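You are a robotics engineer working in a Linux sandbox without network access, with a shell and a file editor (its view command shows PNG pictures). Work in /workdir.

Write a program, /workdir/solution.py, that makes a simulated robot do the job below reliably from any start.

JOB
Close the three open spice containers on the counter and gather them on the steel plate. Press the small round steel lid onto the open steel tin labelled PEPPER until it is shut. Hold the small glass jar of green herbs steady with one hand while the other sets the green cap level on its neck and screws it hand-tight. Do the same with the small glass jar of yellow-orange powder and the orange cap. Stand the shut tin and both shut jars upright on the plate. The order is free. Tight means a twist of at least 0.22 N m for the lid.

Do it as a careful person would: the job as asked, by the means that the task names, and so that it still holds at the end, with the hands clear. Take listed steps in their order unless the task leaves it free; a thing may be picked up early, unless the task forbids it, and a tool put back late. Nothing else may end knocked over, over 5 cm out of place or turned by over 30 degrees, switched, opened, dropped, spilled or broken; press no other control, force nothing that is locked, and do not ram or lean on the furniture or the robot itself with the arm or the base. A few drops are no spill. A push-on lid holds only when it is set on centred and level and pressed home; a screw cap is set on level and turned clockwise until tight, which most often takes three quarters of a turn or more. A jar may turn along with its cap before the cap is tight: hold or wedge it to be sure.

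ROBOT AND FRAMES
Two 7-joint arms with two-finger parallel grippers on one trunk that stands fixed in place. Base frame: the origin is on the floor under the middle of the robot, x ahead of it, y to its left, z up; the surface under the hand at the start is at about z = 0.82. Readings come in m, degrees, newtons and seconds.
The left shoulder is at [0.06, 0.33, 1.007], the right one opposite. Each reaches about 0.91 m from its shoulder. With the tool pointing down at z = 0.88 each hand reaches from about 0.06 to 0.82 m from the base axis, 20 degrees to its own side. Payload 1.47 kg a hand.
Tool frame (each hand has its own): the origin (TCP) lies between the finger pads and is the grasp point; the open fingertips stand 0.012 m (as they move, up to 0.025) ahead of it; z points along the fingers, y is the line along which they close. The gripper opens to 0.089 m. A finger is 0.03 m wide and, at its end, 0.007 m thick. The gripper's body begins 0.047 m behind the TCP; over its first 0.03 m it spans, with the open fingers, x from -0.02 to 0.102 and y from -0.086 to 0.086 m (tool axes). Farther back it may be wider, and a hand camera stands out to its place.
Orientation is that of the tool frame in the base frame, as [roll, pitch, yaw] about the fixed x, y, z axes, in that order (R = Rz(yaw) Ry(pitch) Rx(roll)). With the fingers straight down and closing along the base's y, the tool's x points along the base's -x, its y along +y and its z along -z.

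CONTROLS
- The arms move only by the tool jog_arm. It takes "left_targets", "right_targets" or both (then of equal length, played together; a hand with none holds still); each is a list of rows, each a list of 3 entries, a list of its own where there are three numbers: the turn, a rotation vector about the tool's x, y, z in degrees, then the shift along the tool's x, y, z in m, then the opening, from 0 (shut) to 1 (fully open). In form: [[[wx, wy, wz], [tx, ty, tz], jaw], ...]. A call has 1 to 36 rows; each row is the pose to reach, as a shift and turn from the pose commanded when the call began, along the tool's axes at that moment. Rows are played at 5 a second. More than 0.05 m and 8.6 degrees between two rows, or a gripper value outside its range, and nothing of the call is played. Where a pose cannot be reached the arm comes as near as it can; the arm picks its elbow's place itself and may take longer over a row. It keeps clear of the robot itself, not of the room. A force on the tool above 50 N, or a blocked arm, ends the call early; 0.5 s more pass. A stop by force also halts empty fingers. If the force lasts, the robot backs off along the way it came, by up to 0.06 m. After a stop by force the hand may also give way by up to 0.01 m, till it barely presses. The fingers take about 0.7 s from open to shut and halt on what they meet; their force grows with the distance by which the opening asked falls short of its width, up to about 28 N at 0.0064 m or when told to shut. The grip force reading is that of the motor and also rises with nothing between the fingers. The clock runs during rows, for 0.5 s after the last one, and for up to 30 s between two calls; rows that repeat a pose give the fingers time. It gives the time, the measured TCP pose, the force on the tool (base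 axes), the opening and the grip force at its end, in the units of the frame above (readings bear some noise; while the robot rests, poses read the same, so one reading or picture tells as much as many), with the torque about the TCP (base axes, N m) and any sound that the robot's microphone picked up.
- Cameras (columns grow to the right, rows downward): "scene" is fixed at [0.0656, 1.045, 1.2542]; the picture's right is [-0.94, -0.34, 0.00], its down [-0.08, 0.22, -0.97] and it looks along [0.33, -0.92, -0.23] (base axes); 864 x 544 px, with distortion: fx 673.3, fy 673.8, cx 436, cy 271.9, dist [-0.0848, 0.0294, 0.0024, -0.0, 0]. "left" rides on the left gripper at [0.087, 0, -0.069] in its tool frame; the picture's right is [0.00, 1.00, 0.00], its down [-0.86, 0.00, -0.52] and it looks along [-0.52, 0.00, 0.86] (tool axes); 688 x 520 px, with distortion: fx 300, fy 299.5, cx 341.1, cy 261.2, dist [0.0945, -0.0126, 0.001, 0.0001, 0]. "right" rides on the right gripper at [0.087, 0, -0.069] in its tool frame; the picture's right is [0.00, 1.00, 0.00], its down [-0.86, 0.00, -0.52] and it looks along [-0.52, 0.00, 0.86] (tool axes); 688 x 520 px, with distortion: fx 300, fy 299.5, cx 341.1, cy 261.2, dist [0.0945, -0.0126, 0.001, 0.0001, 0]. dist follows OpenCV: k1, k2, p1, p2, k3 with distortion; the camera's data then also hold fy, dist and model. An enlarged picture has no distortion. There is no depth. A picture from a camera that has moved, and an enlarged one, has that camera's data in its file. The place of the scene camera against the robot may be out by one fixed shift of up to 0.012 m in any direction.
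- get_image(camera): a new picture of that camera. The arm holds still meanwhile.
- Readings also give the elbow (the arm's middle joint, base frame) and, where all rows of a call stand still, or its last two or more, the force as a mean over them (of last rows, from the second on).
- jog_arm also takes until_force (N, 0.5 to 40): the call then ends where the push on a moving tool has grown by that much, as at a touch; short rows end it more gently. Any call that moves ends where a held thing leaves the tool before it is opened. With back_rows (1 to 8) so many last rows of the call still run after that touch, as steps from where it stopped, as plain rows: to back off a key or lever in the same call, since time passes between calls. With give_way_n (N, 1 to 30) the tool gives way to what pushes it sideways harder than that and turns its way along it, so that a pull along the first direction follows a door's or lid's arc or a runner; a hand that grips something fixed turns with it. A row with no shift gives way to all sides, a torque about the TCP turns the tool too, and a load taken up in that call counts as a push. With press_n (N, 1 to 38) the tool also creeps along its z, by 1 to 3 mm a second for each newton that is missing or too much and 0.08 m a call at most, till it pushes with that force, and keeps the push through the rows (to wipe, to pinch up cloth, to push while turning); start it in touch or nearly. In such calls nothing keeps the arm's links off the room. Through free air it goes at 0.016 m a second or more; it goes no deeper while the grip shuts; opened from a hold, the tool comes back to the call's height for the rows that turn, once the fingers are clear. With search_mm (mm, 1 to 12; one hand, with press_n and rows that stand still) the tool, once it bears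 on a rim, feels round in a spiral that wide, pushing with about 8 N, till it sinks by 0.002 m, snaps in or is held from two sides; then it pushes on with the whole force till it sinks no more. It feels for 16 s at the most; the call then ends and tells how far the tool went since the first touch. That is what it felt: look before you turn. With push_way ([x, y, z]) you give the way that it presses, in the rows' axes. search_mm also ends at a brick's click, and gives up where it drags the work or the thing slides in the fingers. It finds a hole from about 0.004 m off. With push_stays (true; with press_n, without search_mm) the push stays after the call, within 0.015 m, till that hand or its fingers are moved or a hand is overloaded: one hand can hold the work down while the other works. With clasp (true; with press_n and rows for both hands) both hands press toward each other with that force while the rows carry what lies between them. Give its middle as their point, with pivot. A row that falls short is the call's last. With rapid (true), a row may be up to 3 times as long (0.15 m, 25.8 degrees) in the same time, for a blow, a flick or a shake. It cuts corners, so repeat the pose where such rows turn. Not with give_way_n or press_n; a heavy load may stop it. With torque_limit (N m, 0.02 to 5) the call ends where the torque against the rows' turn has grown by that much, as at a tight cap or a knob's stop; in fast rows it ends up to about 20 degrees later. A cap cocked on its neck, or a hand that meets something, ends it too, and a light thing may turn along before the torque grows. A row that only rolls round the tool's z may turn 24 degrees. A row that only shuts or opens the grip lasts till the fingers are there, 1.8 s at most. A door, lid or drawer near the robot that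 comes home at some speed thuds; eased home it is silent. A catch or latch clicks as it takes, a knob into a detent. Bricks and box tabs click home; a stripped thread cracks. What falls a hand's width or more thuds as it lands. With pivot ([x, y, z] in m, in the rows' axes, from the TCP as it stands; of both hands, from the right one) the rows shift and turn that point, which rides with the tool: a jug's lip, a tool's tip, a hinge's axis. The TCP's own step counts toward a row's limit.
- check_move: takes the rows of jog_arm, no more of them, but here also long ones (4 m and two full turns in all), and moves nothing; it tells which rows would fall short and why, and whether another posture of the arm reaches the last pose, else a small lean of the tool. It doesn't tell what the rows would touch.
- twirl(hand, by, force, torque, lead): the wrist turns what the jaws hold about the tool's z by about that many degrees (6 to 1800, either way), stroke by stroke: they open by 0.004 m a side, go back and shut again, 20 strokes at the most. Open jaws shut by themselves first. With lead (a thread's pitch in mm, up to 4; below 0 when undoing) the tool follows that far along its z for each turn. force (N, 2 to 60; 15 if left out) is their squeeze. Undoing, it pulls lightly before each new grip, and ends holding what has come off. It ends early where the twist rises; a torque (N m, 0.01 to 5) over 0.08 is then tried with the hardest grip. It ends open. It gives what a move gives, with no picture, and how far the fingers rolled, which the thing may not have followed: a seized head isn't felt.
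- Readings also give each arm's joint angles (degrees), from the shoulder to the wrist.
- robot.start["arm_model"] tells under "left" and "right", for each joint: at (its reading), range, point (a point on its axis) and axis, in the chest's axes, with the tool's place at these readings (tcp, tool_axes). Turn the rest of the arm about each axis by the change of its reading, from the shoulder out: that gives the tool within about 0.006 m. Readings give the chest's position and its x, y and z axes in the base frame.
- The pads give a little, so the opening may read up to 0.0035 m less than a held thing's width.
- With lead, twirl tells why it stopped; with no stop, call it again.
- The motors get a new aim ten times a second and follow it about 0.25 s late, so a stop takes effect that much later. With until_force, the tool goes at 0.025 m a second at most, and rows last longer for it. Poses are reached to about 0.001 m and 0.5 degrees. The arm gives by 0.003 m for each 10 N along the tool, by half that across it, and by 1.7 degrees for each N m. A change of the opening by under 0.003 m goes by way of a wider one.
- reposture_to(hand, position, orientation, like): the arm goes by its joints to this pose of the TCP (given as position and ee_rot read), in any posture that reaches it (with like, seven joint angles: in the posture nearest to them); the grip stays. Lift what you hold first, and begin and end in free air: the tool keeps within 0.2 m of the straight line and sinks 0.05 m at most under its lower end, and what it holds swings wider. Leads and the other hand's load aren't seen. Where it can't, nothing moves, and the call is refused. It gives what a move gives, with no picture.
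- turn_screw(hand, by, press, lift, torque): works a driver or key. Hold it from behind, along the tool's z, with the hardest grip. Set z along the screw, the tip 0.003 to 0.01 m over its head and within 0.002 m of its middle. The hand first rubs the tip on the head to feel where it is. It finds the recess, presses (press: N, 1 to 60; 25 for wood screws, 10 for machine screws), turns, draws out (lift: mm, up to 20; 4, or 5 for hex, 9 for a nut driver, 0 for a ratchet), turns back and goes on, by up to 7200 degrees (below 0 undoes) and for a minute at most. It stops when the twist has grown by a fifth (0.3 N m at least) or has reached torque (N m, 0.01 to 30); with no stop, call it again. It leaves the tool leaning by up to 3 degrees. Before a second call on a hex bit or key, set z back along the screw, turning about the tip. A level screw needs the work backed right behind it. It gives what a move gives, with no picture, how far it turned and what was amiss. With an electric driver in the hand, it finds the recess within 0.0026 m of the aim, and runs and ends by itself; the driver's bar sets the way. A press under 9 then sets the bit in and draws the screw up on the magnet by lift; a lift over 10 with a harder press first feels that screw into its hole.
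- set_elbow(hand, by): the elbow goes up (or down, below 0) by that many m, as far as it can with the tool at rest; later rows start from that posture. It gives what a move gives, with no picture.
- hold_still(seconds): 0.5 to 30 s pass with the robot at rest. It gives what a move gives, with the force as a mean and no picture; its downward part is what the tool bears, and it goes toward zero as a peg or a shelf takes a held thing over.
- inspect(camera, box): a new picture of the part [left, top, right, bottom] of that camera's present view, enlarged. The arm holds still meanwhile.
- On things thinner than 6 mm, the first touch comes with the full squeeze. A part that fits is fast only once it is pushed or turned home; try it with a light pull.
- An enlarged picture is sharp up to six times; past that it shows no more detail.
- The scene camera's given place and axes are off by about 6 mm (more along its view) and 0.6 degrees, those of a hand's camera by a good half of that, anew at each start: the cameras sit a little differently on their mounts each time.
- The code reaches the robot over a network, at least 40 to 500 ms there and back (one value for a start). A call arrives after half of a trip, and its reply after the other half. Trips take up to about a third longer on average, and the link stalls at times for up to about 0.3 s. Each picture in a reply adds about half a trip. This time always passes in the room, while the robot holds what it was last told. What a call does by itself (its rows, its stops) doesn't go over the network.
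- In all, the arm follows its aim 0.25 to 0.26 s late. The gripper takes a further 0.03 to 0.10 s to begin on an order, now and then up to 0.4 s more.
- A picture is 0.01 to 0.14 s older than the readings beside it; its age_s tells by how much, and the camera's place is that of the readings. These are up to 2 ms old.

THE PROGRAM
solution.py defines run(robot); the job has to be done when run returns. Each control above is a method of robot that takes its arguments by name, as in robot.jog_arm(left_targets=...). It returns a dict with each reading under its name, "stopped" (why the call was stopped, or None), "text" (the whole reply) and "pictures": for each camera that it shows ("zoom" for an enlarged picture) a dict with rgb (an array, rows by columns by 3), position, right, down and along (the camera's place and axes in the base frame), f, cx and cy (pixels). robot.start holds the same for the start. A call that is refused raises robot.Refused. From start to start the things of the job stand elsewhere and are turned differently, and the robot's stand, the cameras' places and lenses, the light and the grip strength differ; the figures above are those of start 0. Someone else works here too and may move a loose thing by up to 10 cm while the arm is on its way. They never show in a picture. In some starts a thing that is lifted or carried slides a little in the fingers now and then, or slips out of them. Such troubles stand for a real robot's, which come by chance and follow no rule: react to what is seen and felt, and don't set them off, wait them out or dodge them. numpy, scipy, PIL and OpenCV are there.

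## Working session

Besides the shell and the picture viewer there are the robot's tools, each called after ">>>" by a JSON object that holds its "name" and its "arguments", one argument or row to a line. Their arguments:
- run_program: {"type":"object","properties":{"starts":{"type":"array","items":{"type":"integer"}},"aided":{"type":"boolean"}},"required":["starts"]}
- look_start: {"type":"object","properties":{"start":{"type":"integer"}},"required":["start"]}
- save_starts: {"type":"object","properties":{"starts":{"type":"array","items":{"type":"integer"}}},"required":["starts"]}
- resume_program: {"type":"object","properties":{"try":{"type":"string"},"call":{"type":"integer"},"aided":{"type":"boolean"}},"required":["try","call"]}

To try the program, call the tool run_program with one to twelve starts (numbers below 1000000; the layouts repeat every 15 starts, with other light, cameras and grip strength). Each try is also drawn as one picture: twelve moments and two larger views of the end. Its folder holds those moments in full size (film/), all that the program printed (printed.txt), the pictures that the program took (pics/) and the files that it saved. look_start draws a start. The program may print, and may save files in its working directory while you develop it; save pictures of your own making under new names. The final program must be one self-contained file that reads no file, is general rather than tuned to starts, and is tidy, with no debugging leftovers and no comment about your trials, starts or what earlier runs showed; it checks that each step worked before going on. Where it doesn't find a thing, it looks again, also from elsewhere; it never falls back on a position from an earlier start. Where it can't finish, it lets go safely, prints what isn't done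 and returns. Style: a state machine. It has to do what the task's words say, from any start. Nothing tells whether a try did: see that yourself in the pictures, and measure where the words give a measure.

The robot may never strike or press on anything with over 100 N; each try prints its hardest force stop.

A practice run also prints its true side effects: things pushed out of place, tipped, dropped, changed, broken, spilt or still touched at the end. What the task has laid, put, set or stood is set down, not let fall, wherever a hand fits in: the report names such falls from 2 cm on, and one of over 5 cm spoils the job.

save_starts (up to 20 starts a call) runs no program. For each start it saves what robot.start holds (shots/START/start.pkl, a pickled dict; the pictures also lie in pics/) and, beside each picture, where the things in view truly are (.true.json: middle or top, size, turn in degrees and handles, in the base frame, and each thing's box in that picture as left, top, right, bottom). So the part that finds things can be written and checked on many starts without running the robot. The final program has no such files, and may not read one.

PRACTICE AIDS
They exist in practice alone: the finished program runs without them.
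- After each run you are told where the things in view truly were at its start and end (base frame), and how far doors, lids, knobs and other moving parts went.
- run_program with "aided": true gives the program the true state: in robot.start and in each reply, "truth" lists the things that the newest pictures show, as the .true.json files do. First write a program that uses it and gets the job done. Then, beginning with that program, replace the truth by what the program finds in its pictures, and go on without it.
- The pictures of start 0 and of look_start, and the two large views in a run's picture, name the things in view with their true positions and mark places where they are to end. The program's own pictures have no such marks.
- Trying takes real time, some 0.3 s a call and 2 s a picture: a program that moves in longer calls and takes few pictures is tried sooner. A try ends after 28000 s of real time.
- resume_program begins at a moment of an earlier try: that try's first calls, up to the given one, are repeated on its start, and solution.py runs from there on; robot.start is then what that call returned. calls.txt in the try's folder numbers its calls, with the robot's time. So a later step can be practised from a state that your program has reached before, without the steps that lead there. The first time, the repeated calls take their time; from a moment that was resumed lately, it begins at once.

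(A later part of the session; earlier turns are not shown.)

```bash
cd /workdir; ls; ls dev; wc -l dev/p*.py solution.py; cat dev/build.sh
```

```text
__pycache__
dev
pics
runs
shots
solution.py
start0
build.sh
core.py
data.py
e1.py
e2.py
e3.py
e4.py
e5.py
e6.py
e7.py
ed.py
hooks.py
kin.py
layouts.pkl
lib0.py
logs.py
mkx5.py
mont.py
old2_p1.py
old2_p2.py
old2_p2b.py
old2_p3.py
old2_p4.py
old_p1.py
old_p2.py
old_p2b.py
p1_motion.py
p2_vision.py
p2b_survey.py
p3_plan.py
p4_job.py
plans1.py
t_cal.py
t_cover.py
t_face.py
t_fit.py
t_held.py
t_like.py
t_loc.py
t_over.py
t_over2.py
t_plan.py
t_plate.py
t_rev.py
t_tip.py
t_wide.py
t_wide2.py
tour.py
tr.sh
v1.py
v2.py
wide.py
x1.py
x2.py
x3.py
x4.py
x5_head.py
   237 dev/p1_motion.py
   172 dev/p2_vision.py
    89 dev/p2b_survey.py
   365 dev/p3_plan.py
   587 dev/p4_job.py
    13 dev/plans1.py
  1543 solution.py
  3006 total
#!/bin/bash
cd /workdir/dev
cat p1_motion.py p2_vision.py p2b_survey.py p3_plan.py p4_job.py > core.py
if [ "$1" = final ]; then cp core.py ../solution.py; else cat core.py hooks.py > ../solution.py; fi
python -m py_compile ../solution.py && python -m pyflakes core.py 2>/dev/null; wc -l ../solution.py
```

```bash
cd /workdir/dev; cat p1_motion.py p2_vision.py
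```

```text
"""Close the pepper tin and the two spice jars, and stand all three on the steel plate."""
import math
from dataclasses import dataclass, replace
from enum import Enum, auto
from itertools import groupby

import cv2
import numpy as np
from scipy.optimize import least_squares
from scipy.spatial import ConvexHull
from scipy.spatial.transform import Rotation

COUNTER = 0.82
UP = np.array([0.0, 0.0, 1.0])
SHOULDER = {"left": np.array([0.06, 0.33, 1.007]), "right": np.array([0.06, -0.33, 1.007])}
OUTWARD = {"left": 1.0, "right": -1.0}
FULL_OPENING = 0.089
TRAVEL_HEIGHT = 0.975                           # at this height an empty hand clears the jars
DOWN = 90.0                                     # dip of a hand that points straight down


class Trouble(Exception):
    """A step did not work out."""


# ---------------------------------------------------------------- geometry

def wrap(degrees):
    return (degrees + 180.0) % 360.0 - 180.0


def heading(degrees):
    return np.array([math.cos(math.radians(degrees)), math.sin(math.radians(degrees))])


def bearing(vector):
    return math.degrees(math.atan2(vector[1], vector[0]))


def at(xy, z):
    return np.array([xy[0], xy[1], z], float)


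def distance(a, b):
    return math.hypot(a[0] - b[0], a[1] - b[1])


def tool_axes(azimuth, dip):
    """Axes of a hand whose fingers point `dip` degrees below the horizon toward `azimuth`.

    The fingers close level. The camera is on top, or toward the azimuth if they point straight down.
    """
    ahead, sin, cos = at(heading(azimuth), 0.0), math.sin(math.radians(dip)), math.cos(math.radians(dip))
    x, z = sin * ahead + cos * UP, cos * ahead - sin * UP
    return np.column_stack([x, np.cross(z, x), z])


def radial(side, xy):
    """Azimuth from a shoulder to a place."""
    return bearing(np.asarray(xy)[:2] - SHOULDER[side][:2])


def tip_length(opening):
    """How far the fingertips stand ahead of the TCP; the fingers swing on links."""
    return math.sqrt(0.0547 ** 2 - (opening / 2 - 0.0095) ** 2) - 0.030


def reaches(side, position, azimuth, dip=DOWN):
    """Whether a hand that points about down gets to this pose with some reach and wrist roll to spare."""
    wrist = position - 0.247 * tool_axes(azimuth, dip)[:, 2] - SHOULDER[side]
    out = math.hypot(wrist[0], wrist[1]) - 0.076
    roll = abs(wrap(azimuth - radial(side, position)))
    return out > 0.15 and math.hypot(out, wrist[2]) < 0.632 and roll <= (150.0 if dip == DOWN else 60.0)


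def upright_posture(side, xy):
    """Rough joint angles, elbow up, of an arm whose hand points down."""
    return [-OUTWARD[side] * radial(side, xy), -22.0, 0.0, 110.0, 0.0, 80.0, 0.0]


def level_posture(xy):
    """Rough joint angles, elbow up, of the left arm when its hand lies level and points to the right."""
    stretch = distance(xy, SHOULDER["left"]) - 0.55
    return [-radial("left", xy) - 22.0, 18.0 + 120.0 * stretch, 0.0, 128.0 - 200.0 * stretch, 110.0, 72.0, -155.0]


# ---------------------------------------------------------------- arms

class Link:
    """The robot and its latest readings."""

    def __init__(self, robot):
        self.robot = robot
        self.readings = robot.start

    def call(self, control, **arguments):
        try:
            reply = getattr(self.robot, control)(**arguments)
        except self.robot.Refused as refusal:
            raise Trouble(f"{control} was refused: {refusal}") from refusal
        if "left_position" in reply:
            self.readings = reply
        return reply

    def heard(self, sound):
        """Whether the last move made this sound."""
        return sound in self.readings["text"]


class Arm:
    """One arm, moved by poses in the base frame: position, azimuth and dip."""

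    def __init__(self, link, side):
        self.link, self.side = link, side
        self.opening = FULL_OPENING
        self.mount = None                       # how far its camera sits off its given place, in tool axes
        self.load = None                        # the thing that it carries
        self.load_foot = None                   # the middle of that thing's foot, in tool axes
        self.resync()

    def read(self, name):
        return self.link.readings[f"{self.side}_{name}"]

    @property
    def position(self):
        return np.array(self.read("position"))

    @property
    def axes(self):
        return Rotation.from_euler("xyz", self.read("ee_rot"), degrees=True).as_matrix()

    @property
    def load_place(self):
        return self.position + self.axes @ self.load_foot

    def resync(self):
        """Take the measured pose for the commanded one."""
        self.aim, self.aim_axes = self.position, self.axes
        self.azimuth = bearing(self.aim_axes[:, 1]) + 90.0
        fingers = self.aim_axes[:, 2]
        self.dip = math.degrees(math.atan2(-fingers[2], fingers[:2] @ heading(self.azimuth)))

    def play(self, poses, **options):
        """Play (position, axes) poses as the rows of one call."""
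        rows = [[Rotation.from_matrix(self.aim_axes.T @ axes).as_rotvec(degrees=True).tolist(),
                 (self.aim_axes.T @ (position - self.aim)).tolist(),
                 self.opening / FULL_OPENING] for position, axes in poses]
        return self.link.call("jog_arm", **{f"{self.side}_targets": rows}, **options)

    def unwound(self, position, azimuth):
        """The value of this azimuth that the wrist gets to without running into its stop."""
        roll = OUTWARD[self.side] * self.read("joint angles")[6]
        now = roll + wrap(self.azimuth - radial(self.side, self.aim) - roll)
        swing = wrap(radial(self.side, position) - radial(self.side, self.aim))
        return self.azimuth + swing + wrap(azimuth - radial(self.side, position)) - now

    def move(self, position=None, azimuth=None, dip=None, step=0.04, turn=8.0, rest=0, **options):
        """Go straight to a pose. Gives the reply; a stop ends the move where it is."""
        position = self.aim if position is None else np.array(position, float)
        dip = self.dip if dip is None else dip
        if azimuth is None or azimuth == self.azimuth:
            azimuth = self.azimuth
        elif dip > 45.0:
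            azimuth = self.unwound(position, azimuth)
        else:
            azimuth = self.azimuth + wrap(azimuth - self.azimuth)
        first = np.array([*self.aim, self.azimuth, self.dip])
        change = np.array([*position, azimuth, dip]) - first
        count = max(1, math.ceil(np.linalg.norm(change[:3]) / step), math.ceil(math.hypot(*change[3:]) / turn))
        way = [first + change * min(1.0, k / count) for k in range(1, count + rest + 1)]
        calls = max(math.ceil(len(way) / 36), math.ceil(abs(change[3]) / 160.0), 1)
        for part in np.array_split(way, calls):
            poses = [(row[:3], tool_axes(*row[3:])) for row in part]
            origin, reply = self.aim, self.play(poses, **options)
            (self.aim, self.aim_axes), (self.azimuth, self.dip) = poses[-1], part[-1][3:]
            if reply["stopped"]:
                line = self.aim - origin
                if "row's line" in reply["stopped"] and not change[3:].any():
                    self.aim = origin + line * ((self.position - origin) @ line) / (line @ line)
                else:
                    self.resync()
                if "left the tool" not in reply["stopped"]:
                    break
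                if self.load:
                    raise Trouble(f"the {self.load.name} has slipped out of the fingers")
                return self.move(position, azimuth, dip, step, turn, rest, **options)
        return reply

    def near_aim(self, metres, degrees):
        turn = Rotation.from_matrix(self.aim_axes.T @ self.axes).magnitude()
        return np.linalg.norm(self.position - self.aim) < metres and math.degrees(turn) < degrees

    def go(self, position=None, azimuth=None, dip=None, **options):
        """A move through free air that has to arrive."""
        position = self.aim if position is None else position
        azimuth, dip = self.azimuth if azimuth is None else azimuth, self.dip if dip is None else dip
        for _ in range(3):
            stopped = self.move(position, azimuth, dip, **options)["stopped"]
            if stopped:
                raise Trouble(f"the {self.side} hand was {stopped}")
            if not self.near_aim(0.0025, 1.0):
                self.move(rest=1)
            if self.near_aim(0.0025, 1.0):
                return
            self.resync()
        raise Trouble(f"the {self.side} hand falls short of its goal")

    def rise(self):
        if self.aim[2] < TRAVEL_HEIGHT - 0.005:
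            self.go(at(self.aim, TRAVEL_HEIGHT), step=0.03)

    def fly(self, position, azimuth, dip=DOWN):
        """Go to a pose by way of a height that clears everything on the counter."""
        self.rise()
        if position[2] < TRAVEL_HEIGHT - 0.005:
            self.go(at(position, TRAVEL_HEIGHT), azimuth, dip)
        self.go(position, azimuth, dip, rest=1)

    def lower(self, z, force=4.0, step=0.004):
        """Go down to a height or to the first touch; tells whether it touched."""
        return bool(self.move(at(self.aim, z), step=step, until_force=force)["stopped"])

    def set_opening(self, opening):
        """Open or shut the fingers; gives the width that they then read."""
        self.opening = min(opening, FULL_OPENING)
        self.play([(self.aim, self.aim_axes)])
        return self.read("gripper_width")

    def repose(self, position, azimuth, dip, like):
        """Change to another posture by the joints, in free air."""
        angles = Rotation.from_matrix(tool_axes(azimuth, dip)).as_euler("xyz", degrees=True)
        reply = self.link.call("reposture_to", hand=self.side, position=list(map(float, position)),
                               orientation=angles.tolist(), like=list(map(float, like)))
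        self.resync()
        if reply["stopped"] or np.linalg.norm(self.position - position) > 0.01:
            raise Trouble(f"the {self.side} arm did not get into its posture")


# ---------------------------------------------------------------- what the things look like

@dataclass(frozen=True)
class Shape:
    """A round thing. Heights count from its foot."""
    radius: float
    height: float
    rings: tuple                                # the (radius, height) rings that make its outline
    colour: str
    grip: float = 0.0                           # height of the TCP when it is gripped from above
    seat: float = 0.0                           # of a cover: its foot's height on the container


CAP_RINGS = ((0.0195, 0.001), (0.0195, 0.016))
JAR_RINGS = ((0.0213, 0.004), (0.0217, 0.070), (0.0173, 0.098))
SHAPES = {
    "plate": Shape(0.104, 0.020, ((0.104, 0.020),), "steel"),
    "green jar": Shape(0.0215, 0.100, JAR_RINGS, "olive", grip=0.073),
    "orange jar": Shape(0.0215, 0.100, JAR_RINGS, "yellow", grip=0.073),
    "tin": Shape(0.036, 0.075, ((0.036, 0.075),), "steel", grip=0.065),
    "lid": Shape(0.0395, 0.014, ((0.0379, 0.0125),), "steel", grip=0.018, seat=0.064),
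    "green cap": Shape(0.0195, 0.018, CAP_RINGS, "green", grip=0.027, seat=0.086),
    "orange cap": Shape(0.0195, 0.018, CAP_RINGS, "orange", grip=0.027, seat=0.086),
}
COVERS = {"tin": "lid", "green jar": "green cap", "orange jar": "orange cap"}
FACETED, FACET = ("tin", "lid"), 30.0           # these have twelve flat sides, and fit together only side to side


def ramp(values, low, high):
    return np.clip((values - low) / (high - low), 0.0, 1.0)


def arc(inner, outer, z, first=0.0, last=345.0, count=24):
    """Pairs of level points on either side of a ring's edge."""
    angles = np.radians(np.linspace(first, last, count))
    rays = np.column_stack([np.cos(angles), np.sin(angles), np.zeros(count)])
    return np.stack([inner * rays + z * UP, outer * rays + z * UP], 1)


def sample(image, pixels):
    """The image's values at these (column, row) places, 0 outside of it."""
    flat = pixels.reshape(-1, 2).astype(np.float32)
    padded = np.resize(flat, (math.ceil(len(flat) / 1024), 1024, 2))
    values = cv2.remap(image, padded, None, cv2.INTER_LINEAR)
    return values.reshape(-1, *image.shape[2:])[:len(flat)].reshape(*pixels.shape[:-1], *image.shape[2:])


class View:
    """A picture and its camera, which sits off its given place by `shift`."""

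    def __init__(self, picture, shift=0.0):
        self.rgb = picture["rgb"].astype(np.float32)
        self.axes = np.column_stack([picture["right"], picture["down"], picture["along"]])
        self.origin = np.array(picture["position"]) + shift
        self.focal = np.array([picture["f"], picture.get("fy", picture["f"])])
        self.centre = np.array([picture["cx"], picture["cy"]])
        self.k1, self.k2 = picture.get("dist", (0.0, 0.0))[:2]

    def project(self, points):
        local = (points - self.origin) @ self.axes
        flat = local[..., :2] / np.maximum(local[..., 2:], 1e-3)
        spread = np.minimum((flat ** 2).sum(-1, keepdims=True), 3.0)
        return flat * (1 + self.k1 * spread + self.k2 * spread ** 2) * self.focal + self.centre

    def scale(self, point):
        """Pixels to the metre at this point."""
        return self.focal[0] / max((point - self.origin) @ self.axes[:, 2], 0.01)

    def signal(self, colour):
        """An image that is high on a thing of this colour and low on the dark counter."""
        red, green, blue = np.moveaxis(self.rgb, -1, 0)
        if colour == "steel":
            return np.log(self.rgb.mean(-1) + 20.0)
        tint = {"green": green - red, "olive": green - blue, "orange": red - blue, "yellow": red - blue}[colour]
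        return 2.0 * tint / (self.rgb.max(-1) + 60.0)

    def plain(self):
        """An image that is 1 where the picture is bright and not yellowish, as on the lid's face, and 0 elsewhere."""
        value = self.rgb.max(-1) + 1.0
        return ramp(value, 70.0, 120.0) * ramp((self.rgb[..., 1] - self.rgb[..., 2]) / value, 0.16, 0.09)


def outline(view, shape, foot, axes, count=96):
    """Points on the outline of a thing as this view sees it, counted from its foot, and the outward normals in the picture."""
    angles = np.linspace(0, 2 * np.pi, count, endpoint=False)
    points = np.concatenate([np.column_stack([r * np.cos(angles), r * np.sin(angles), np.full(count, z)])
                             for r, z in shape.rings]) @ axes.T
    pixels = view.project(foot + points)
    hull = ConvexHull(pixels).vertices
    hull = np.append(hull, hull[0])
    along = np.append(0.0, np.cumsum(np.linalg.norm(np.diff(pixels[hull], axis=0), axis=1)))
    even = np.linspace(0, along[-1], count, endpoint=False)
    points = np.column_stack([np.interp(even, along, points[hull, k]) for k in range(3)])
    pixels = view.project(foot + points)
    tangents = np.roll(pixels, -1, 0) - np.roll(pixels, 1, 0)
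    normals = np.column_stack([tangents[:, 1], -tangents[:, 0]])
    return points, normals / np.linalg.norm(normals, axis=1, keepdims=True)


def edge_slopes(image, blur):
    smooth = cv2.GaussianBlur(image, (0, 0), blur)
    return np.dstack([cv2.Sobel(smooth, cv2.CV_32F, 1, 0), cv2.Sobel(smooth, cv2.CV_32F, 0, 1)]) * (blur * 2.5 / 8)


def find_edges(slopes, pixels, normals, span):
    """For each outline point, the place of the steepest fall within `span` pixels along its normal, and that fall."""
    steps = np.linspace(-span, span, 41)
    places = pixels[:, None] + steps[:, None] * normals[:, None]
    falls = -(sample(slopes, places) * normals[:, None]).sum(-1)
    best, rows = falls.argmax(1), np.arange(len(pixels))
    return places[rows, best], np.where((best > 0) & (best < 40), falls[rows, best], 0.0)


def fit_resting(view, shape, guess, axes=np.eye(3), on_jar=False, reach=0.02):
    """Fit a thing's outline with its foot's middle within reach of `guess`. Of a cap on a jar, the jar's side is left out.

    Gives its foot's place, how much higher than the guess its size makes it seem, and the share of its outline that shows.
    """
    middle = np.mean([z for _, z in shape.rings]) * axes[:, 2]
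    image, scale = view.signal(shape.colour), view.scale(guess + shape.height * axes[:, 2])
    downward = view.project(guess - 0.05 * UP) - view.project(guess)

    def free_outline(foot):
        points, normals = outline(view, shape, foot, axes)
        free = normals @ downward < (0.2 if on_jar else 2.0) * np.linalg.norm(downward)
        return points[free], normals[free]

    points, normals = free_outline(guess)
    shifts = np.stack(np.meshgrid(*[np.arange(-reach, reach + 0.0005, 0.001)] * 2, [0.0]), -1).reshape(-1, 3)
    coarse = edge_slopes(image, max(1.0, 0.0007 * scale))
    falls = -(sample(coarse, view.project(guess + shifts[:, None] + points)) * normals).sum(-1)
    foot = guess + shifts[np.clip(falls, 0.0, 0.4).mean(1).argmax()]
    fine = edge_slopes(image, max(0.8, 0.0002 * scale))
    for span in (0.003, 0.002, 0.0012):
        points, normals = free_outline(foot)
        edges, falls = find_edges(fine, view.project(foot + points), normals, max(span * scale, 2.0))
        weights = np.clip(falls / 0.3, 0.0, 1.0)

        def misfit(place):
            return ((view.project(place + points) - edges) * normals).sum(1) / scale

        foot = least_squares(lambda place: np.append(weights * misfit(place), 0.02 * (place[2] - guess[2])),
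                             foot, loss="cauchy", f_scale=0.0003, x_scale=0.001).x
    shown = (falls > 0.15) & (np.abs(misfit(foot)) < max(0.0008, 1.0 / scale))
    sight, rise = foot + middle - view.origin, foot[2] - guess[2]
    return (foot - sight * rise / sight[2])[:2], rise, shown.mean()


def groove_depth(view, shape, foot):
    """How much darker a cover's upper face is just inside its rim than to either side; an upturned one shows such a groove."""
    radius, height = shape.rings[-1]
    rays = np.linspace(*arc(0.6 * radius, 0.98 * radius, height, last=350.0, count=36).swapaxes(0, 1), 30, axis=1)
    values = sample(cv2.GaussianBlur(view.signal("steel"), (0, 0), 1.0), view.project(foot + rays))
    inside, outside = np.maximum.accumulate(values, 1), np.maximum.accumulate(values[:, ::-1], 1)[:, ::-1]
    return np.median((np.minimum(inside, outside) - values).max(1))


def fit_cover(view, shape, guess):
    """Fit a loose cover. Gives what fit_resting gives, the azimuth of its axis if it lies on its side, and whether it is upturned."""
    def on_side(azimuth):
        axes = tool_axes(azimuth, 0.0)
        half = axes[:, 2] * shape.height / 2
        drum = replace(shape, rings=((shape.radius, -0.0005), (shape.radius, shape.height + 0.0005)))
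        xy, rise, shown = fit_resting(view, drum, guess + shape.radius * UP - half, axes)
        return xy + half[:2], rise, shown, azimuth, False

    xy, rise, shown = fit_resting(view, shape, guess)
    fits = [(xy, rise, shown, None, groove_depth(view, shape, at(xy, guess[2])) > 0.17)]
    if shown < 0.6 and shape.colour != "steel":
        fits += map(on_side, range(0, 180, 10))
    return max(fits, key=lambda fit: fit[2])
```

```bash
cd /workdir/dev; cat p2b_survey.py p3_plan.py
```

```text
# ---------------------------------------------------------------- finding things in wide views

def flanks(inner, outer, heights):
    return np.concatenate([arc(inner, outer, z, 90.0, 270.0, 2) for z in heights])


def probes(name, slack):
    """Groups of (mask, point pairs); on the thing the mask is high at each first point and low at the second.

    The points count from its foot: away from the camera, across, and up.
    """
    shape = SHAPES[name]
    radius, z = shape.rings[0]
    if name == "tin":
        return [("ridge", arc(radius - 0.0006, radius + slack + 0.003, z)),
                ("ridge", arc(radius - 0.0006, radius - slack - 0.004, z))]
    if shape.colour == "steel":
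        face = [("plain", arc(0.015, radius + slack + 0.004, z))] if name == "lid" else []
        return [("steel", arc(radius - slack, radius + slack, z)), *face]
    if name.endswith("cap"):
        return [(shape.colour, np.concatenate([arc(0.014, 0.023 + slack, 0.016, -90.0, 90.0, 7),
                                               arc(0.012, 0.023 + slack, 0.002, 90.0, 270.0, 7)]))]
    wide = 0.024 + slack
    return [(shape.colour, np.concatenate([flanks(0.011, wide, (0.054, 0.061, 0.068)), flanks(0.003, wide, (0.058, 0.066))])),
            (shape.colour + " or label", np.concatenate([flanks(0.012, wide, (0.022, 0.036)),
                                                         arc(0.012, wide, 0.008, 90.0, 270.0, 7)]))]


class WideView(View):
    """A hand camera's whole picture, with masks for the colours of the things."""

    HUES = {"green": (98.0, 155.0, 0.22), "olive": (56.0, 92.0, 0.22), "orange": (14.0, 46.0, 0.34), "yellow": (31.0, 56.0, 0.50)}

    def __init__(self, picture, shift=0.0):
        super().__init__(picture, shift)
        hue, saturation, value = np.moveaxis(cv2.cvtColor(self.rgb / 255.0, cv2.COLOR_RGB2HSV), -1, 0)
        label = ramp(value, 0.5, 0.7) * ramp(saturation, 0.35, 0.25)
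        self.masks = {"steel": np.log(self.rgb.min(-1) + 20.0) / 0.7, "plain": self.plain()}
        self.masks["ridge"] = 2.0 * self.masks["steel"]
        for colour, (first, last, least) in self.HUES.items():
            self.masks[colour] = (ramp(hue, first - 4, first + 4) * ramp(hue, last + 4, last - 4)
                                  * ramp(saturation, least - 0.08, least + 0.08) * ramp(value, 0.15, 0.3))
            self.masks[colour + " or label"] = np.maximum(self.masks[colour], label)
        self.masks = {key: mask.astype(np.float32) for key, mask in self.masks.items()}
        self.clear = np.ones(hue.shape, np.float32)
        rows, columns = hue.shape
        for side in (-1, 1):
            finger = np.array([(108, 50), (180, 50), (345, 200), (345, 260), (108, 260)]) * (side, 1) + self.centre
            cv2.fillPoly(self.clear, [finger.astype(np.int32)], 0.0)
        cv2.rectangle(self.clear, (0, 0), (columns - 1, rows - 1), 0.0, 4)

    def likeness(self, name, feet, slack):
        """How much the picture looks like this thing standing at each of these places, and how much of it would show."""
        away = (feet - self.origin) * (1.0, 1.0, 0.0) + (1e-6, 0.0, 0.0)
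        away /= np.linalg.norm(away, axis=1, keepdims=True)
        frames = np.stack([away, np.cross(UP, away), np.broadcast_to(UP, away.shape)], 1)
        scores, shown = [], []
        for key, pairs in probes(name, slack):
            pixels = self.project(feet[:, None] + pairs.reshape(-1, 3) @ frames).reshape(len(feet), -1, 2, 2)
            mask, seen = self.masks[key], sample(self.clear, pixels[:, :, 0])
            peaks = cv2.dilate(mask, np.ones((3, 3) if slack > 0.003 else (2, 2), np.uint8)) if key == "ridge" else mask
            contrast = np.clip(sample(peaks, pixels[:, :, 0]) - sample(mask, pixels[:, :, 1]), -0.5, 1.0)
            scores.append(np.maximum((contrast * seen).sum(1) / (seen.sum(1) + 0.5), 0.0))
            shown.append(seen.mean(1))
        return np.prod(scores, 0) ** (1.0 / len(scores)), np.mean(shown, 0) ** 2


def candidates(views, name, floor=COUNTER):
    """The likeliest places of a thing within the robot's reach, as (score, xy), best first."""
    grid = np.stack(np.meshgrid(np.arange(0.24, 0.82, 0.005), np.arange(-0.64, 0.56, 0.005), [floor]), -1).reshape(-1, 3)
    nearby = np.stack(np.meshgrid(*[np.linspace(-0.0075, 0.0075, 11)] * 2, [0.0]), -1).reshape(-1, 3)

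    def pooled(results):
        scores, shown = np.array(results).transpose(1, 0, 2)
        return (scores * shown).sum(0) / (shown.sum(0) + 0.15)

    rough = pooled([view.likeness(name, grid, 0.005) for view in views])
    found = []
    for _ in range(8):
        peak = grid[rough.argmax()]
        rough[np.linalg.norm(grid - peak, axis=1) < 0.025] = -1.0
        results = [view.likeness(name, peak + nearby, 0.0025) for view in views]
        bests = [(score * shown).argmax() for score, shown in results]
        weights = np.array([score[k] * shown[k] for k, (score, shown) in zip(bests, results)]) + 1e-6
        score = pooled([(score[[k]], shown[[k]]) for k, (score, shown) in zip(bests, results)])[0]
        found.append((score, (peak + weights @ nearby[bests] / weights.sum())[:2]))
    return sorted(found, key=lambda candidate: -candidate[0])



# ---------------------------------------------------------------- the things and the room between them

PLATE_FLOOR, PLATE_FLOOR_RADIUS = COUNTER + 0.004, 0.086
SLOTS = ((0.036, 0.0), (0.049, -130.0), (0.049, 130.0))     # on the plate, for the tin, the first jar and the second
LEANING = 68.0                                  # dip of a hand that leans out to reach farther
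TIPPING_DIPS = (120.0, 30.0)                    # a cover is tipped over by pitching the hand from the one to the other
HOP = (0.006, 0.016)                            # over the bare counter, things are carried between these heights
CLEARANCE, LOW_THINGS = 0.014, 0.04             # how high they pass over another thing, and a lift that clears the low ones
HOLD_HEIGHT, HOLD_DIP, HOLD_RUN = COUNTER + 0.059, 6.0, 0.08
LEAST_GAP, EASY_GAP = 0.006, 0.02


class Thing:
    """What is known about one of the things of the job."""

    def __init__(self, name):
        self.name, self.shape = name, SHAPES[name]
        self.xy, self.floor = None, COUNTER
        self.lost = False
        self.misses = []                        # places where a close look did not show it
        self.cover = None                       # of a container: the lid or cap that is fitted to it
        self.shut = False
        self.setbacks = 0
        self.strayed = False                    # whether it last left the fingers other than planned
        self.upturned = False                   # of a cover
        self.lying = None                       # of a cap on its side: the azimuth of its axis
        self.turned = 0.0                       # of a cap: how far it has been screwed on

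    @property
    def radius(self):
        return max(self.shape.radius, self.cover.shape.radius if self.cover else 0.0)

    @property
    def face(self):
        """What shows of it from above: that part's name and the height of its foot."""
        return (self.cover.name, self.floor + self.cover.shape.seat) if self.cover else (self.name, self.floor)

    @property
    def top(self):
        name, foot = self.face
        return foot + (SHAPES[name].height if self.lying is None else 2 * self.radius)

    @property
    def opening(self):
        """How wide the fingers go round it."""
        return min(2 * self.radius + 0.018, FULL_OPENING)

    def fills(self, width):
        """Whether fingers this far apart are round its widest part."""
        return 2 * self.radius * math.cos(math.radians(FACET / 2)) - 0.0013 < width < 2 * self.radius + 0.004

    def doubt(self, xy):
        """What counts against its being at this place: the way from where it was, and close looks that missed it there."""
        way = 0.0 if self.xy is None else min(distance(xy, self.xy), 0.3)
        return 0.6 * way + 0.12 * sum(distance(xy, miss) < 0.02 for miss in self.misses)

    def lose_cover(self):
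        """Its cover has turned out not to be fitted; it lies on top or has fallen off."""
        self.cover.xy, self.cover.floor, self.cover.strayed = self.xy, self.face[1] + 0.005, True
        self.cover = None


@dataclass(frozen=True)
class Carry:
    """How a thing gets to another place: the hand, its dip, and its azimuth at either end."""
    side: str
    dip: float
    first: float
    last: float


def block(*spans):
    """Points that fill a box."""
    lines = [np.linspace(first, last, math.ceil(abs(last - first) / 0.013) + 1) for first, last in spans]
    return np.stack(np.meshgrid(*lines), -1).reshape(-1, 3)


def hand_points(opening):
    """Points, in tool axes, on the body, camera, fingers and finger links of a hand."""
    half = opening / 2
    finger = np.concatenate([block((-0.016, 0.016), (half, half + 0.015), (-0.025, tip_length(opening))),
                             block((-0.016, 0.016), (half, half + 0.046), (-0.05, -0.025))])
    return np.concatenate([block((-0.028, 0.028), (-0.052, 0.052), (-0.045, -0.045)),
                           block((-0.038, 0.038), (-0.052, 0.052), (-0.075, -0.075)),
                           block((0.03, 0.112), (-0.016, 0.016), (-0.058, -0.058)),
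                           block((-0.062, -0.03), (-0.018, 0.018), (-0.078, -0.078)),
                           finger, finger * (1.0, -1.0, 1.0)])


def holder_points():
    """Points, in tool axes, that the level hand and its wrist pass on their way to a jar."""
    return np.concatenate([hand_points(FULL_OPENING),
                           block((-0.016, -0.016), (-0.09, 0.09), (-0.32 - HOLD_RUN, -0.025)),
                           block((0.0, 0.0), (0.09, 0.16), (-0.32 - HOLD_RUN, -0.18)),
                           block((-0.06, -0.06), (-0.025, 0.025), (-0.14 - HOLD_RUN, -0.075))])


def look_position(thing, xy, azimuth, dip):
    """Where the hand is when its camera looks at a thing from close by."""
    offset = {"plate": (0.03, 0.0, 0.25), "tin": (0.057, 0.0, 0.08)}.get(thing.face[0], (0.057, 0.0, 0.135))
    return at(xy, thing.top) - tool_axes(azimuth, dip) @ offset


def hold_position(xy, azimuth, back=0.0):
    return at(xy, HOLD_HEIGHT) - (0.006 + back) * tool_axes(azimuth, HOLD_DIP)[:, 2]


def stroke(xy, hold_azimuth):
    """The azimuths between which the right hand turns a cap, clear of the left hand's camera and of its own stop."""
    middle = radial("right", xy) + wrap(hold_azimuth - radial("right", xy))
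    return middle + 50.0, max(middle - 40.0, radial("right", xy) - 145.0)


def nearest_flats(flats, azimuth):
    """Of the azimuths at which the fingers meet flat sides, given by one of them, the nearest to `azimuth`."""
    return flats + FACET * np.round((azimuth - flats) / FACET)


class Layout:
    """The things on the counter, and where the hands find room among them."""

    def __init__(self):
        self.things = {name: Thing(name) for name in SHAPES}
        self.area = None                        # two corners of the part of the counter that the things were found on
        self.slot_turn = 90.0

    def __getitem__(self, name):
        return self.things[name]

    @property
    def apart(self):
        """The things that are not fitted to another."""
        covers = [thing.cover for thing in self.things.values()]
        return [thing for thing in self.things.values() if thing not in covers]

    def others(self, *ignored):
        return [thing for thing in self.apart if thing.xy is not None and thing not in ignored]

    def cover_for(self, container):
        return self[COVERS[container.name]]

    def floor_at(self, xy):
        return PLATE_FLOOR if distance(xy, self["plate"].xy) < self["plate"].radius else COUNTER

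    def on_plate(self, thing):
        return (thing.floor == PLATE_FLOOR and not thing.lost
                and distance(thing.xy, self["plate"].xy) + thing.shape.radius < PLATE_FLOOR_RADIUS)

    def gathered(self, container):
        return container.shut and self.on_plate(container) and not container.strayed

    def place(self, thing, xy, floor):
        """Note where a thing is. What stands on the plate goes along if that has been moved."""
        if thing.name == "plate" and thing.xy is not None and distance(xy, thing.xy) > 0.012:
            for other in self.others(thing):
                if other.floor == PLATE_FLOOR:
                    other.xy = other.xy + xy - thing.xy
        thing.xy, thing.floor = xy, floor

    def sightings(self, thing, views, found):
        """Where a thing may be, going by wide views and by the things found so far, as (score, xy, floor)."""
        name, foot = thing.face
        may_be_on_plate = thing.strayed or thing.floor == PLATE_FLOOR
        options = []
        for score, xy in candidates(views, name, COUNTER + foot - thing.floor):
            beneath = [other.name for other in found if distance(xy, other.xy) < thing.radius + other.radius - 0.005]
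            if not beneath or (beneath == ["plate"] and may_be_on_plate):
                options.append((score, xy, self.floor_at(xy) if beneath else COUNTER))
        for container in found:
            if thing.strayed and COVERS.get(container.name) == name:
                top = container.floor + thing.shape.seat + 0.005
                trust = 0.6 if name == "orange cap" else 1.0            # the powder in the open jar looks much like its cap
                options += [(trust * score, xy, top) for score, xy in candidates(views, name, top)
                            if distance(xy, container.xy) < container.radius]
        return options

    def measure(self, thing, view):
        """Update a thing's place from a close view; tells whether it shows there. On the plate less of an outline shows."""
        name, foot = thing.face
        on_plate, lying, upturned = thing.floor == PLATE_FLOOR, None, False
        if thing.name in COVERS.values():
            xy, rise, shown, lying, upturned = fit_cover(view, thing.shape, at(thing.xy, foot))
        else:
            xy, rise, shown = fit_resting(view, SHAPES[name], at(thing.xy, foot), on_jar=name == "orange cap",
                                          reach=0.06 if on_plate and thing.strayed else 0.02)
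        if name == "lid":
            shown *= np.median(sample(view.plain(), view.project(at(xy, thing.top) + arc(0.01, 0.02, 0.0))))
        if shown < (0.2 if on_plate else 0.45) or abs(rise) > 0.035:
            return False
        self.place(thing, xy, thing.floor)
        thing.lying, thing.upturned, thing.misses = lying, upturned, []
        return True

    def outside(self, xy):
        return np.maximum(self.area[0] - xy, xy - self.area[1]).max(-1)

    def gaps(self, points, *ignored):
        """How far each of these points is beside each thing, and above it; of the plate, only the rim counts."""
        others = self.others(*ignored)
        out = np.linalg.norm(points[:, None, :2] - [thing.xy for thing in others], axis=-1)
        hollow = [PLATE_FLOOR_RADIUS if thing.name == "plate" else -1.0 for thing in others]
        return np.maximum(out - [thing.radius for thing in others], hollow - out), points[:, 2:] - [thing.top for thing in others]

    def gap(self, points, *ignored):
        return np.maximum(*self.gaps(points, *ignored)).min()

    def grip(self, side, thing, foot=None, dip=DOWN):
        """The (merit, azimuth) of the best grip from above on a thing with its foot at this place, or None."""
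        foot = at(thing.xy, thing.floor) if foot is None else foot
        position, points = foot + thing.shape.grip * UP, hand_points(thing.opening)
        beneath = [other for other in self.others() if other.top <= foot[2] + 0.01 and distance(other.xy, foot) < other.radius]
        swings = (-FACET / 2, 0.0, FACET / 2) if thing.name in FACETED and not thing.cover else (0.0,)
        rolls = range(-140, 141, 10) if thing.lying is None else [wrap(thing.lying + way - radial(side, foot)) for way in (0, 180)]
        options = []
        for roll in rolls:
            azimuth = radial(side, foot) + roll
            if all(reaches(side, place, azimuth, dip) for place in (at(foot, TRAVEL_HEIGHT), look_position(thing, foot, azimuth, dip))):
                placed = position + np.concatenate([points @ tool_axes(azimuth + swing, dip).T for swing in swings])
                gap, overhang = self.gap(placed, thing, *beneath), max(self.outside(placed[:, :2]).max(), 0.0)
                if gap >= LEAST_GAP:
                    options.append((min(gap, EASY_GAP) - 0.00004 * abs(roll) - 0.05 * overhang, azimuth))
        return max(options, default=None)

    def carry(self, thing, goal):
        """The best way to take a thing to where its foot is at `goal`, or None."""
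        options = []
        for side in SHOULDER:
            for dip, cost in ((DOWN, 0.0), (LEANING, 0.01)) if thing.name in COVERS else ((DOWN, 0.0),):
                pick = self.grip(side, thing, dip=dip)
                place = pick and self.grip(side, thing, goal, dip)
                if place:
                    options.append((min(pick[0], place[0]) - cost, Carry(side, dip, pick[1], place[1])))
        return max(options, key=lambda option: option[0], default=(0.0, None))[1]

    def way(self, thing, carry, goal):
        """The short legs on which a thing is carried over a place, round the tall things in between.

        Each is given by the x, y and azimuth at its end, and by how high the thing is lifted on it: 0 over the bare counter.
        """
        first, last = np.append(thing.xy, carry.first), np.append(goal[:2], carry.last)
        hand, foot = hand_points(2 * thing.radius), arc(0.0, thing.radius, -thing.shape.grip)[:, 1]
        crossed = [other for other in self.others()
                   if other.name == "plate" or min(distance(other.xy, first), distance(other.xy, last)) < other.radius]

        def points(pose, lift):
            return at(pose, COUNTER + thing.shape.grip + lift) + np.concatenate([hand @ tool_axes(pose[2], carry.dip).T, foot])

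        def room(pose):
            in_reach = reaches(carry.side, at(pose, COUNTER + thing.shape.grip + LOW_THINGS), pose[2], carry.dip)
            return self.gap(points(pose, LOW_THINGS), *crossed) if in_reach else -1.0

        def margin(pose):
            return min(EASY_GAP, at_ends + 0.2 * min(distance(pose, first), distance(pose, last)))

        def lift(pose):
            beside, above = self.gaps(points(pose, 0.0), thing)
            needed = np.max(CLEARANCE - above, where=beside < margin(pose), initial=0.0)
            return needed if needed > HOP[0] else 0.0

        def stretches(xy):
            corners = (first, np.append(xy, carry.last), last)
            return [np.linspace(a, b, math.ceil(max(distance(a, b) / 0.012, abs(b[2] - a[2]) / 15.0)) + 1)
                    for a, b in zip(corners, corners[1:])]

        at_ends = max(min(room(first), room(last)) - 0.004, 0.0)
        corners = sorted([last[:2], first[:2], *self.grid(0.04)], key=lambda xy: distance(first, xy) + 1.001 * distance(xy, last))
        corner = next((xy for xy in corners if all(room(pose) >= margin(pose) for pose in np.concatenate(stretches(xy)))), last[:2])
        legs = []
        for poses in stretches(corner):
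            lifts = list(map(lift, poses))
            steps = zip(poses[1:], map(max, lifts, lifts[1:]))
            for _, leg in groupby(steps, key=lambda step: (step[1] > 0.0, distance(step[0], poses[0]) // 0.048)):
                ends, needs = zip(*leg)
                legs.append((ends[-1], max(needs)))
        return legs

    def hold(self, jar):
        """The azimuth from which the left hand best holds a jar for the right hand, or None."""
        points, options = holder_points(), []
        for roll in range(-60, -29, 5):
            azimuth = radial("left", jar.xy) + roll
            first, last = stroke(jar.xy, azimuth)
            wrist = distance(hold_position(jar.xy, azimuth, 0.24), SHOULDER["left"])
            if 0.30 < wrist < 0.62 and first - last >= 45.0 and reaches("right", look_position(jar, jar.xy, first, DOWN), first):
                placed = hold_position(jar.xy, azimuth) + points @ tool_axes(azimuth, HOLD_DIP).T
                gap = self.gap(placed, jar, self.cover_for(jar))
                if gap >= LEAST_GAP:
                    options.append((min(gap, EASY_GAP) - 0.0002 * abs(roll + 45), azimuth))
        return max(options, default=(0.0, None))[1]

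    def closing_side(self, container):
        """How many of a container and its cover are out of reach for the hand best placed to close it, and that hand."""
        def cover_fault(side):
            return not (container.cover or self.grip(side, self.cover_for(container)))

        if container.name != "tin":
            return (self.hold(container) is None) + cover_fault("right"), "right"
        return min(((not self.grip(side, container)) + cover_fault(side), side) for side in SHOULDER)

    def slot(self, container):
        """Where a container's foot goes on the plate: its own place there, or the nearest one with room."""
        plate, tin = self["plate"], self["tin"]
        jars = sorted((self["green jar"], self["orange jar"]), key=lambda jar: (not self.gathered(jar), jar is not container))
        slots = dict(zip((tin, *jars), SLOTS))

        def own_place(thing, turn):
            radius, angle = slots[thing]
            return at(plate.xy + radius * heading(turn + angle), PLATE_FLOOR)

        def served(thing, foot):
            return (all(distance(foot, other.xy) > thing.radius + other.radius + 0.01 for other in self.others(thing, plate))
                    and any(self.grip(side, thing, foot, dip) for side in SHOULDER for dip in (DOWN, LEANING)))

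        if not any(map(self.gathered, slots)):
            self.slot_turn = next((turn for turn in (90.0, 60.0, 120.0, 30.0, 150.0, 0.0, 180.0)
                                   if all(served(thing, own_place(thing, turn)) for thing in slots)), 90.0)
        places = [own_place(container, self.slot_turn + turn) for turn in sorted(range(-170, 181, 10), key=abs)]
        return next((foot for foot in places if served(container, foot)), places[0])

    def hindrances(self, container):
        """How much keeps the next step with a container from being done where the things now stand; 0 if nothing does."""
        return int(not self.carry(container, self.slot(container))) if container.shut else self.closing_side(container)[0]

    def grid(self, spacing):
        return np.stack(np.meshgrid(*[np.arange(least, most, spacing) for least, most in zip(*self.area)]), -1).reshape(-1, 2)

    def is_free(self, thing, xy, margin):
        return all(distance(xy, other.xy) > thing.radius + other.radius + margin for other in self.others(thing))

    def free_places(self, thing):
        """Places on the counter with room for a thing, the nearest first."""
        places = [xy for xy in self.grid(0.02) if self.outside(xy) < 0.01 - thing.radius and self.is_free(thing, xy, 0.03)]
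        return sorted(places, key=lambda xy: distance(xy, thing.xy))

    def helpful_move(self, container):
        """The shortest move, as a thing and its new place, after which less hinders the work on a container; or two Nones."""
        def helps(thing, xy):
            home, (thing.xy, thing.floor) = (thing.xy, thing.floor), (xy, COUNTER)
            left = self.hindrances(container)
            thing.xy, thing.floor = home
            return left < present

        present = self.hindrances(container)
        movable = [thing for thing in self.others(self["plate"])
                   if not thing.lost and (thing in (container, self.cover_for(container)) or helps(thing, None))]
        moves = [(thing, xy) for thing in movable for xy in self.free_places(thing)]
        for thing, xy in sorted(moves, key=lambda move: (self.gathered(move[0]), distance(move[0].xy, move[1]))):
            if self.carry(thing, at(xy, COUNTER)) and all(helps(thing, xy + 0.01 * heading(angle)) for angle in (0, 90, 180, 270)):
                return thing, xy
        return None, None

    def tipping_place(self, cover):
        """A hand and a place where it has room to tip a cover over, or two Nones. The hand points away from its shoulder."""
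        points = np.concatenate([hand_points(cover.opening), block((-0.05, -0.05), (-0.05, 0.05), (-0.25, -0.1))])
        sides = [side for side in SHOULDER if self.grip(side, cover)]
        for xy in self.free_places(cover):
            for side in sides:
                azimuth = radial(side, xy)
                placed = at(xy, COUNTER + 0.025) + np.concatenate([points @ tool_axes(azimuth, dip).T for dip in (*TIPPING_DIPS, DOWN)])
                if (0.42 < distance(xy, SHOULDER[side]) < 0.56 and self.outside(xy + 0.13 * heading(azimuth)) < 0.05
                        and self.gap(placed, cover) > 0.012):
                    return side, xy
        return None, None
```

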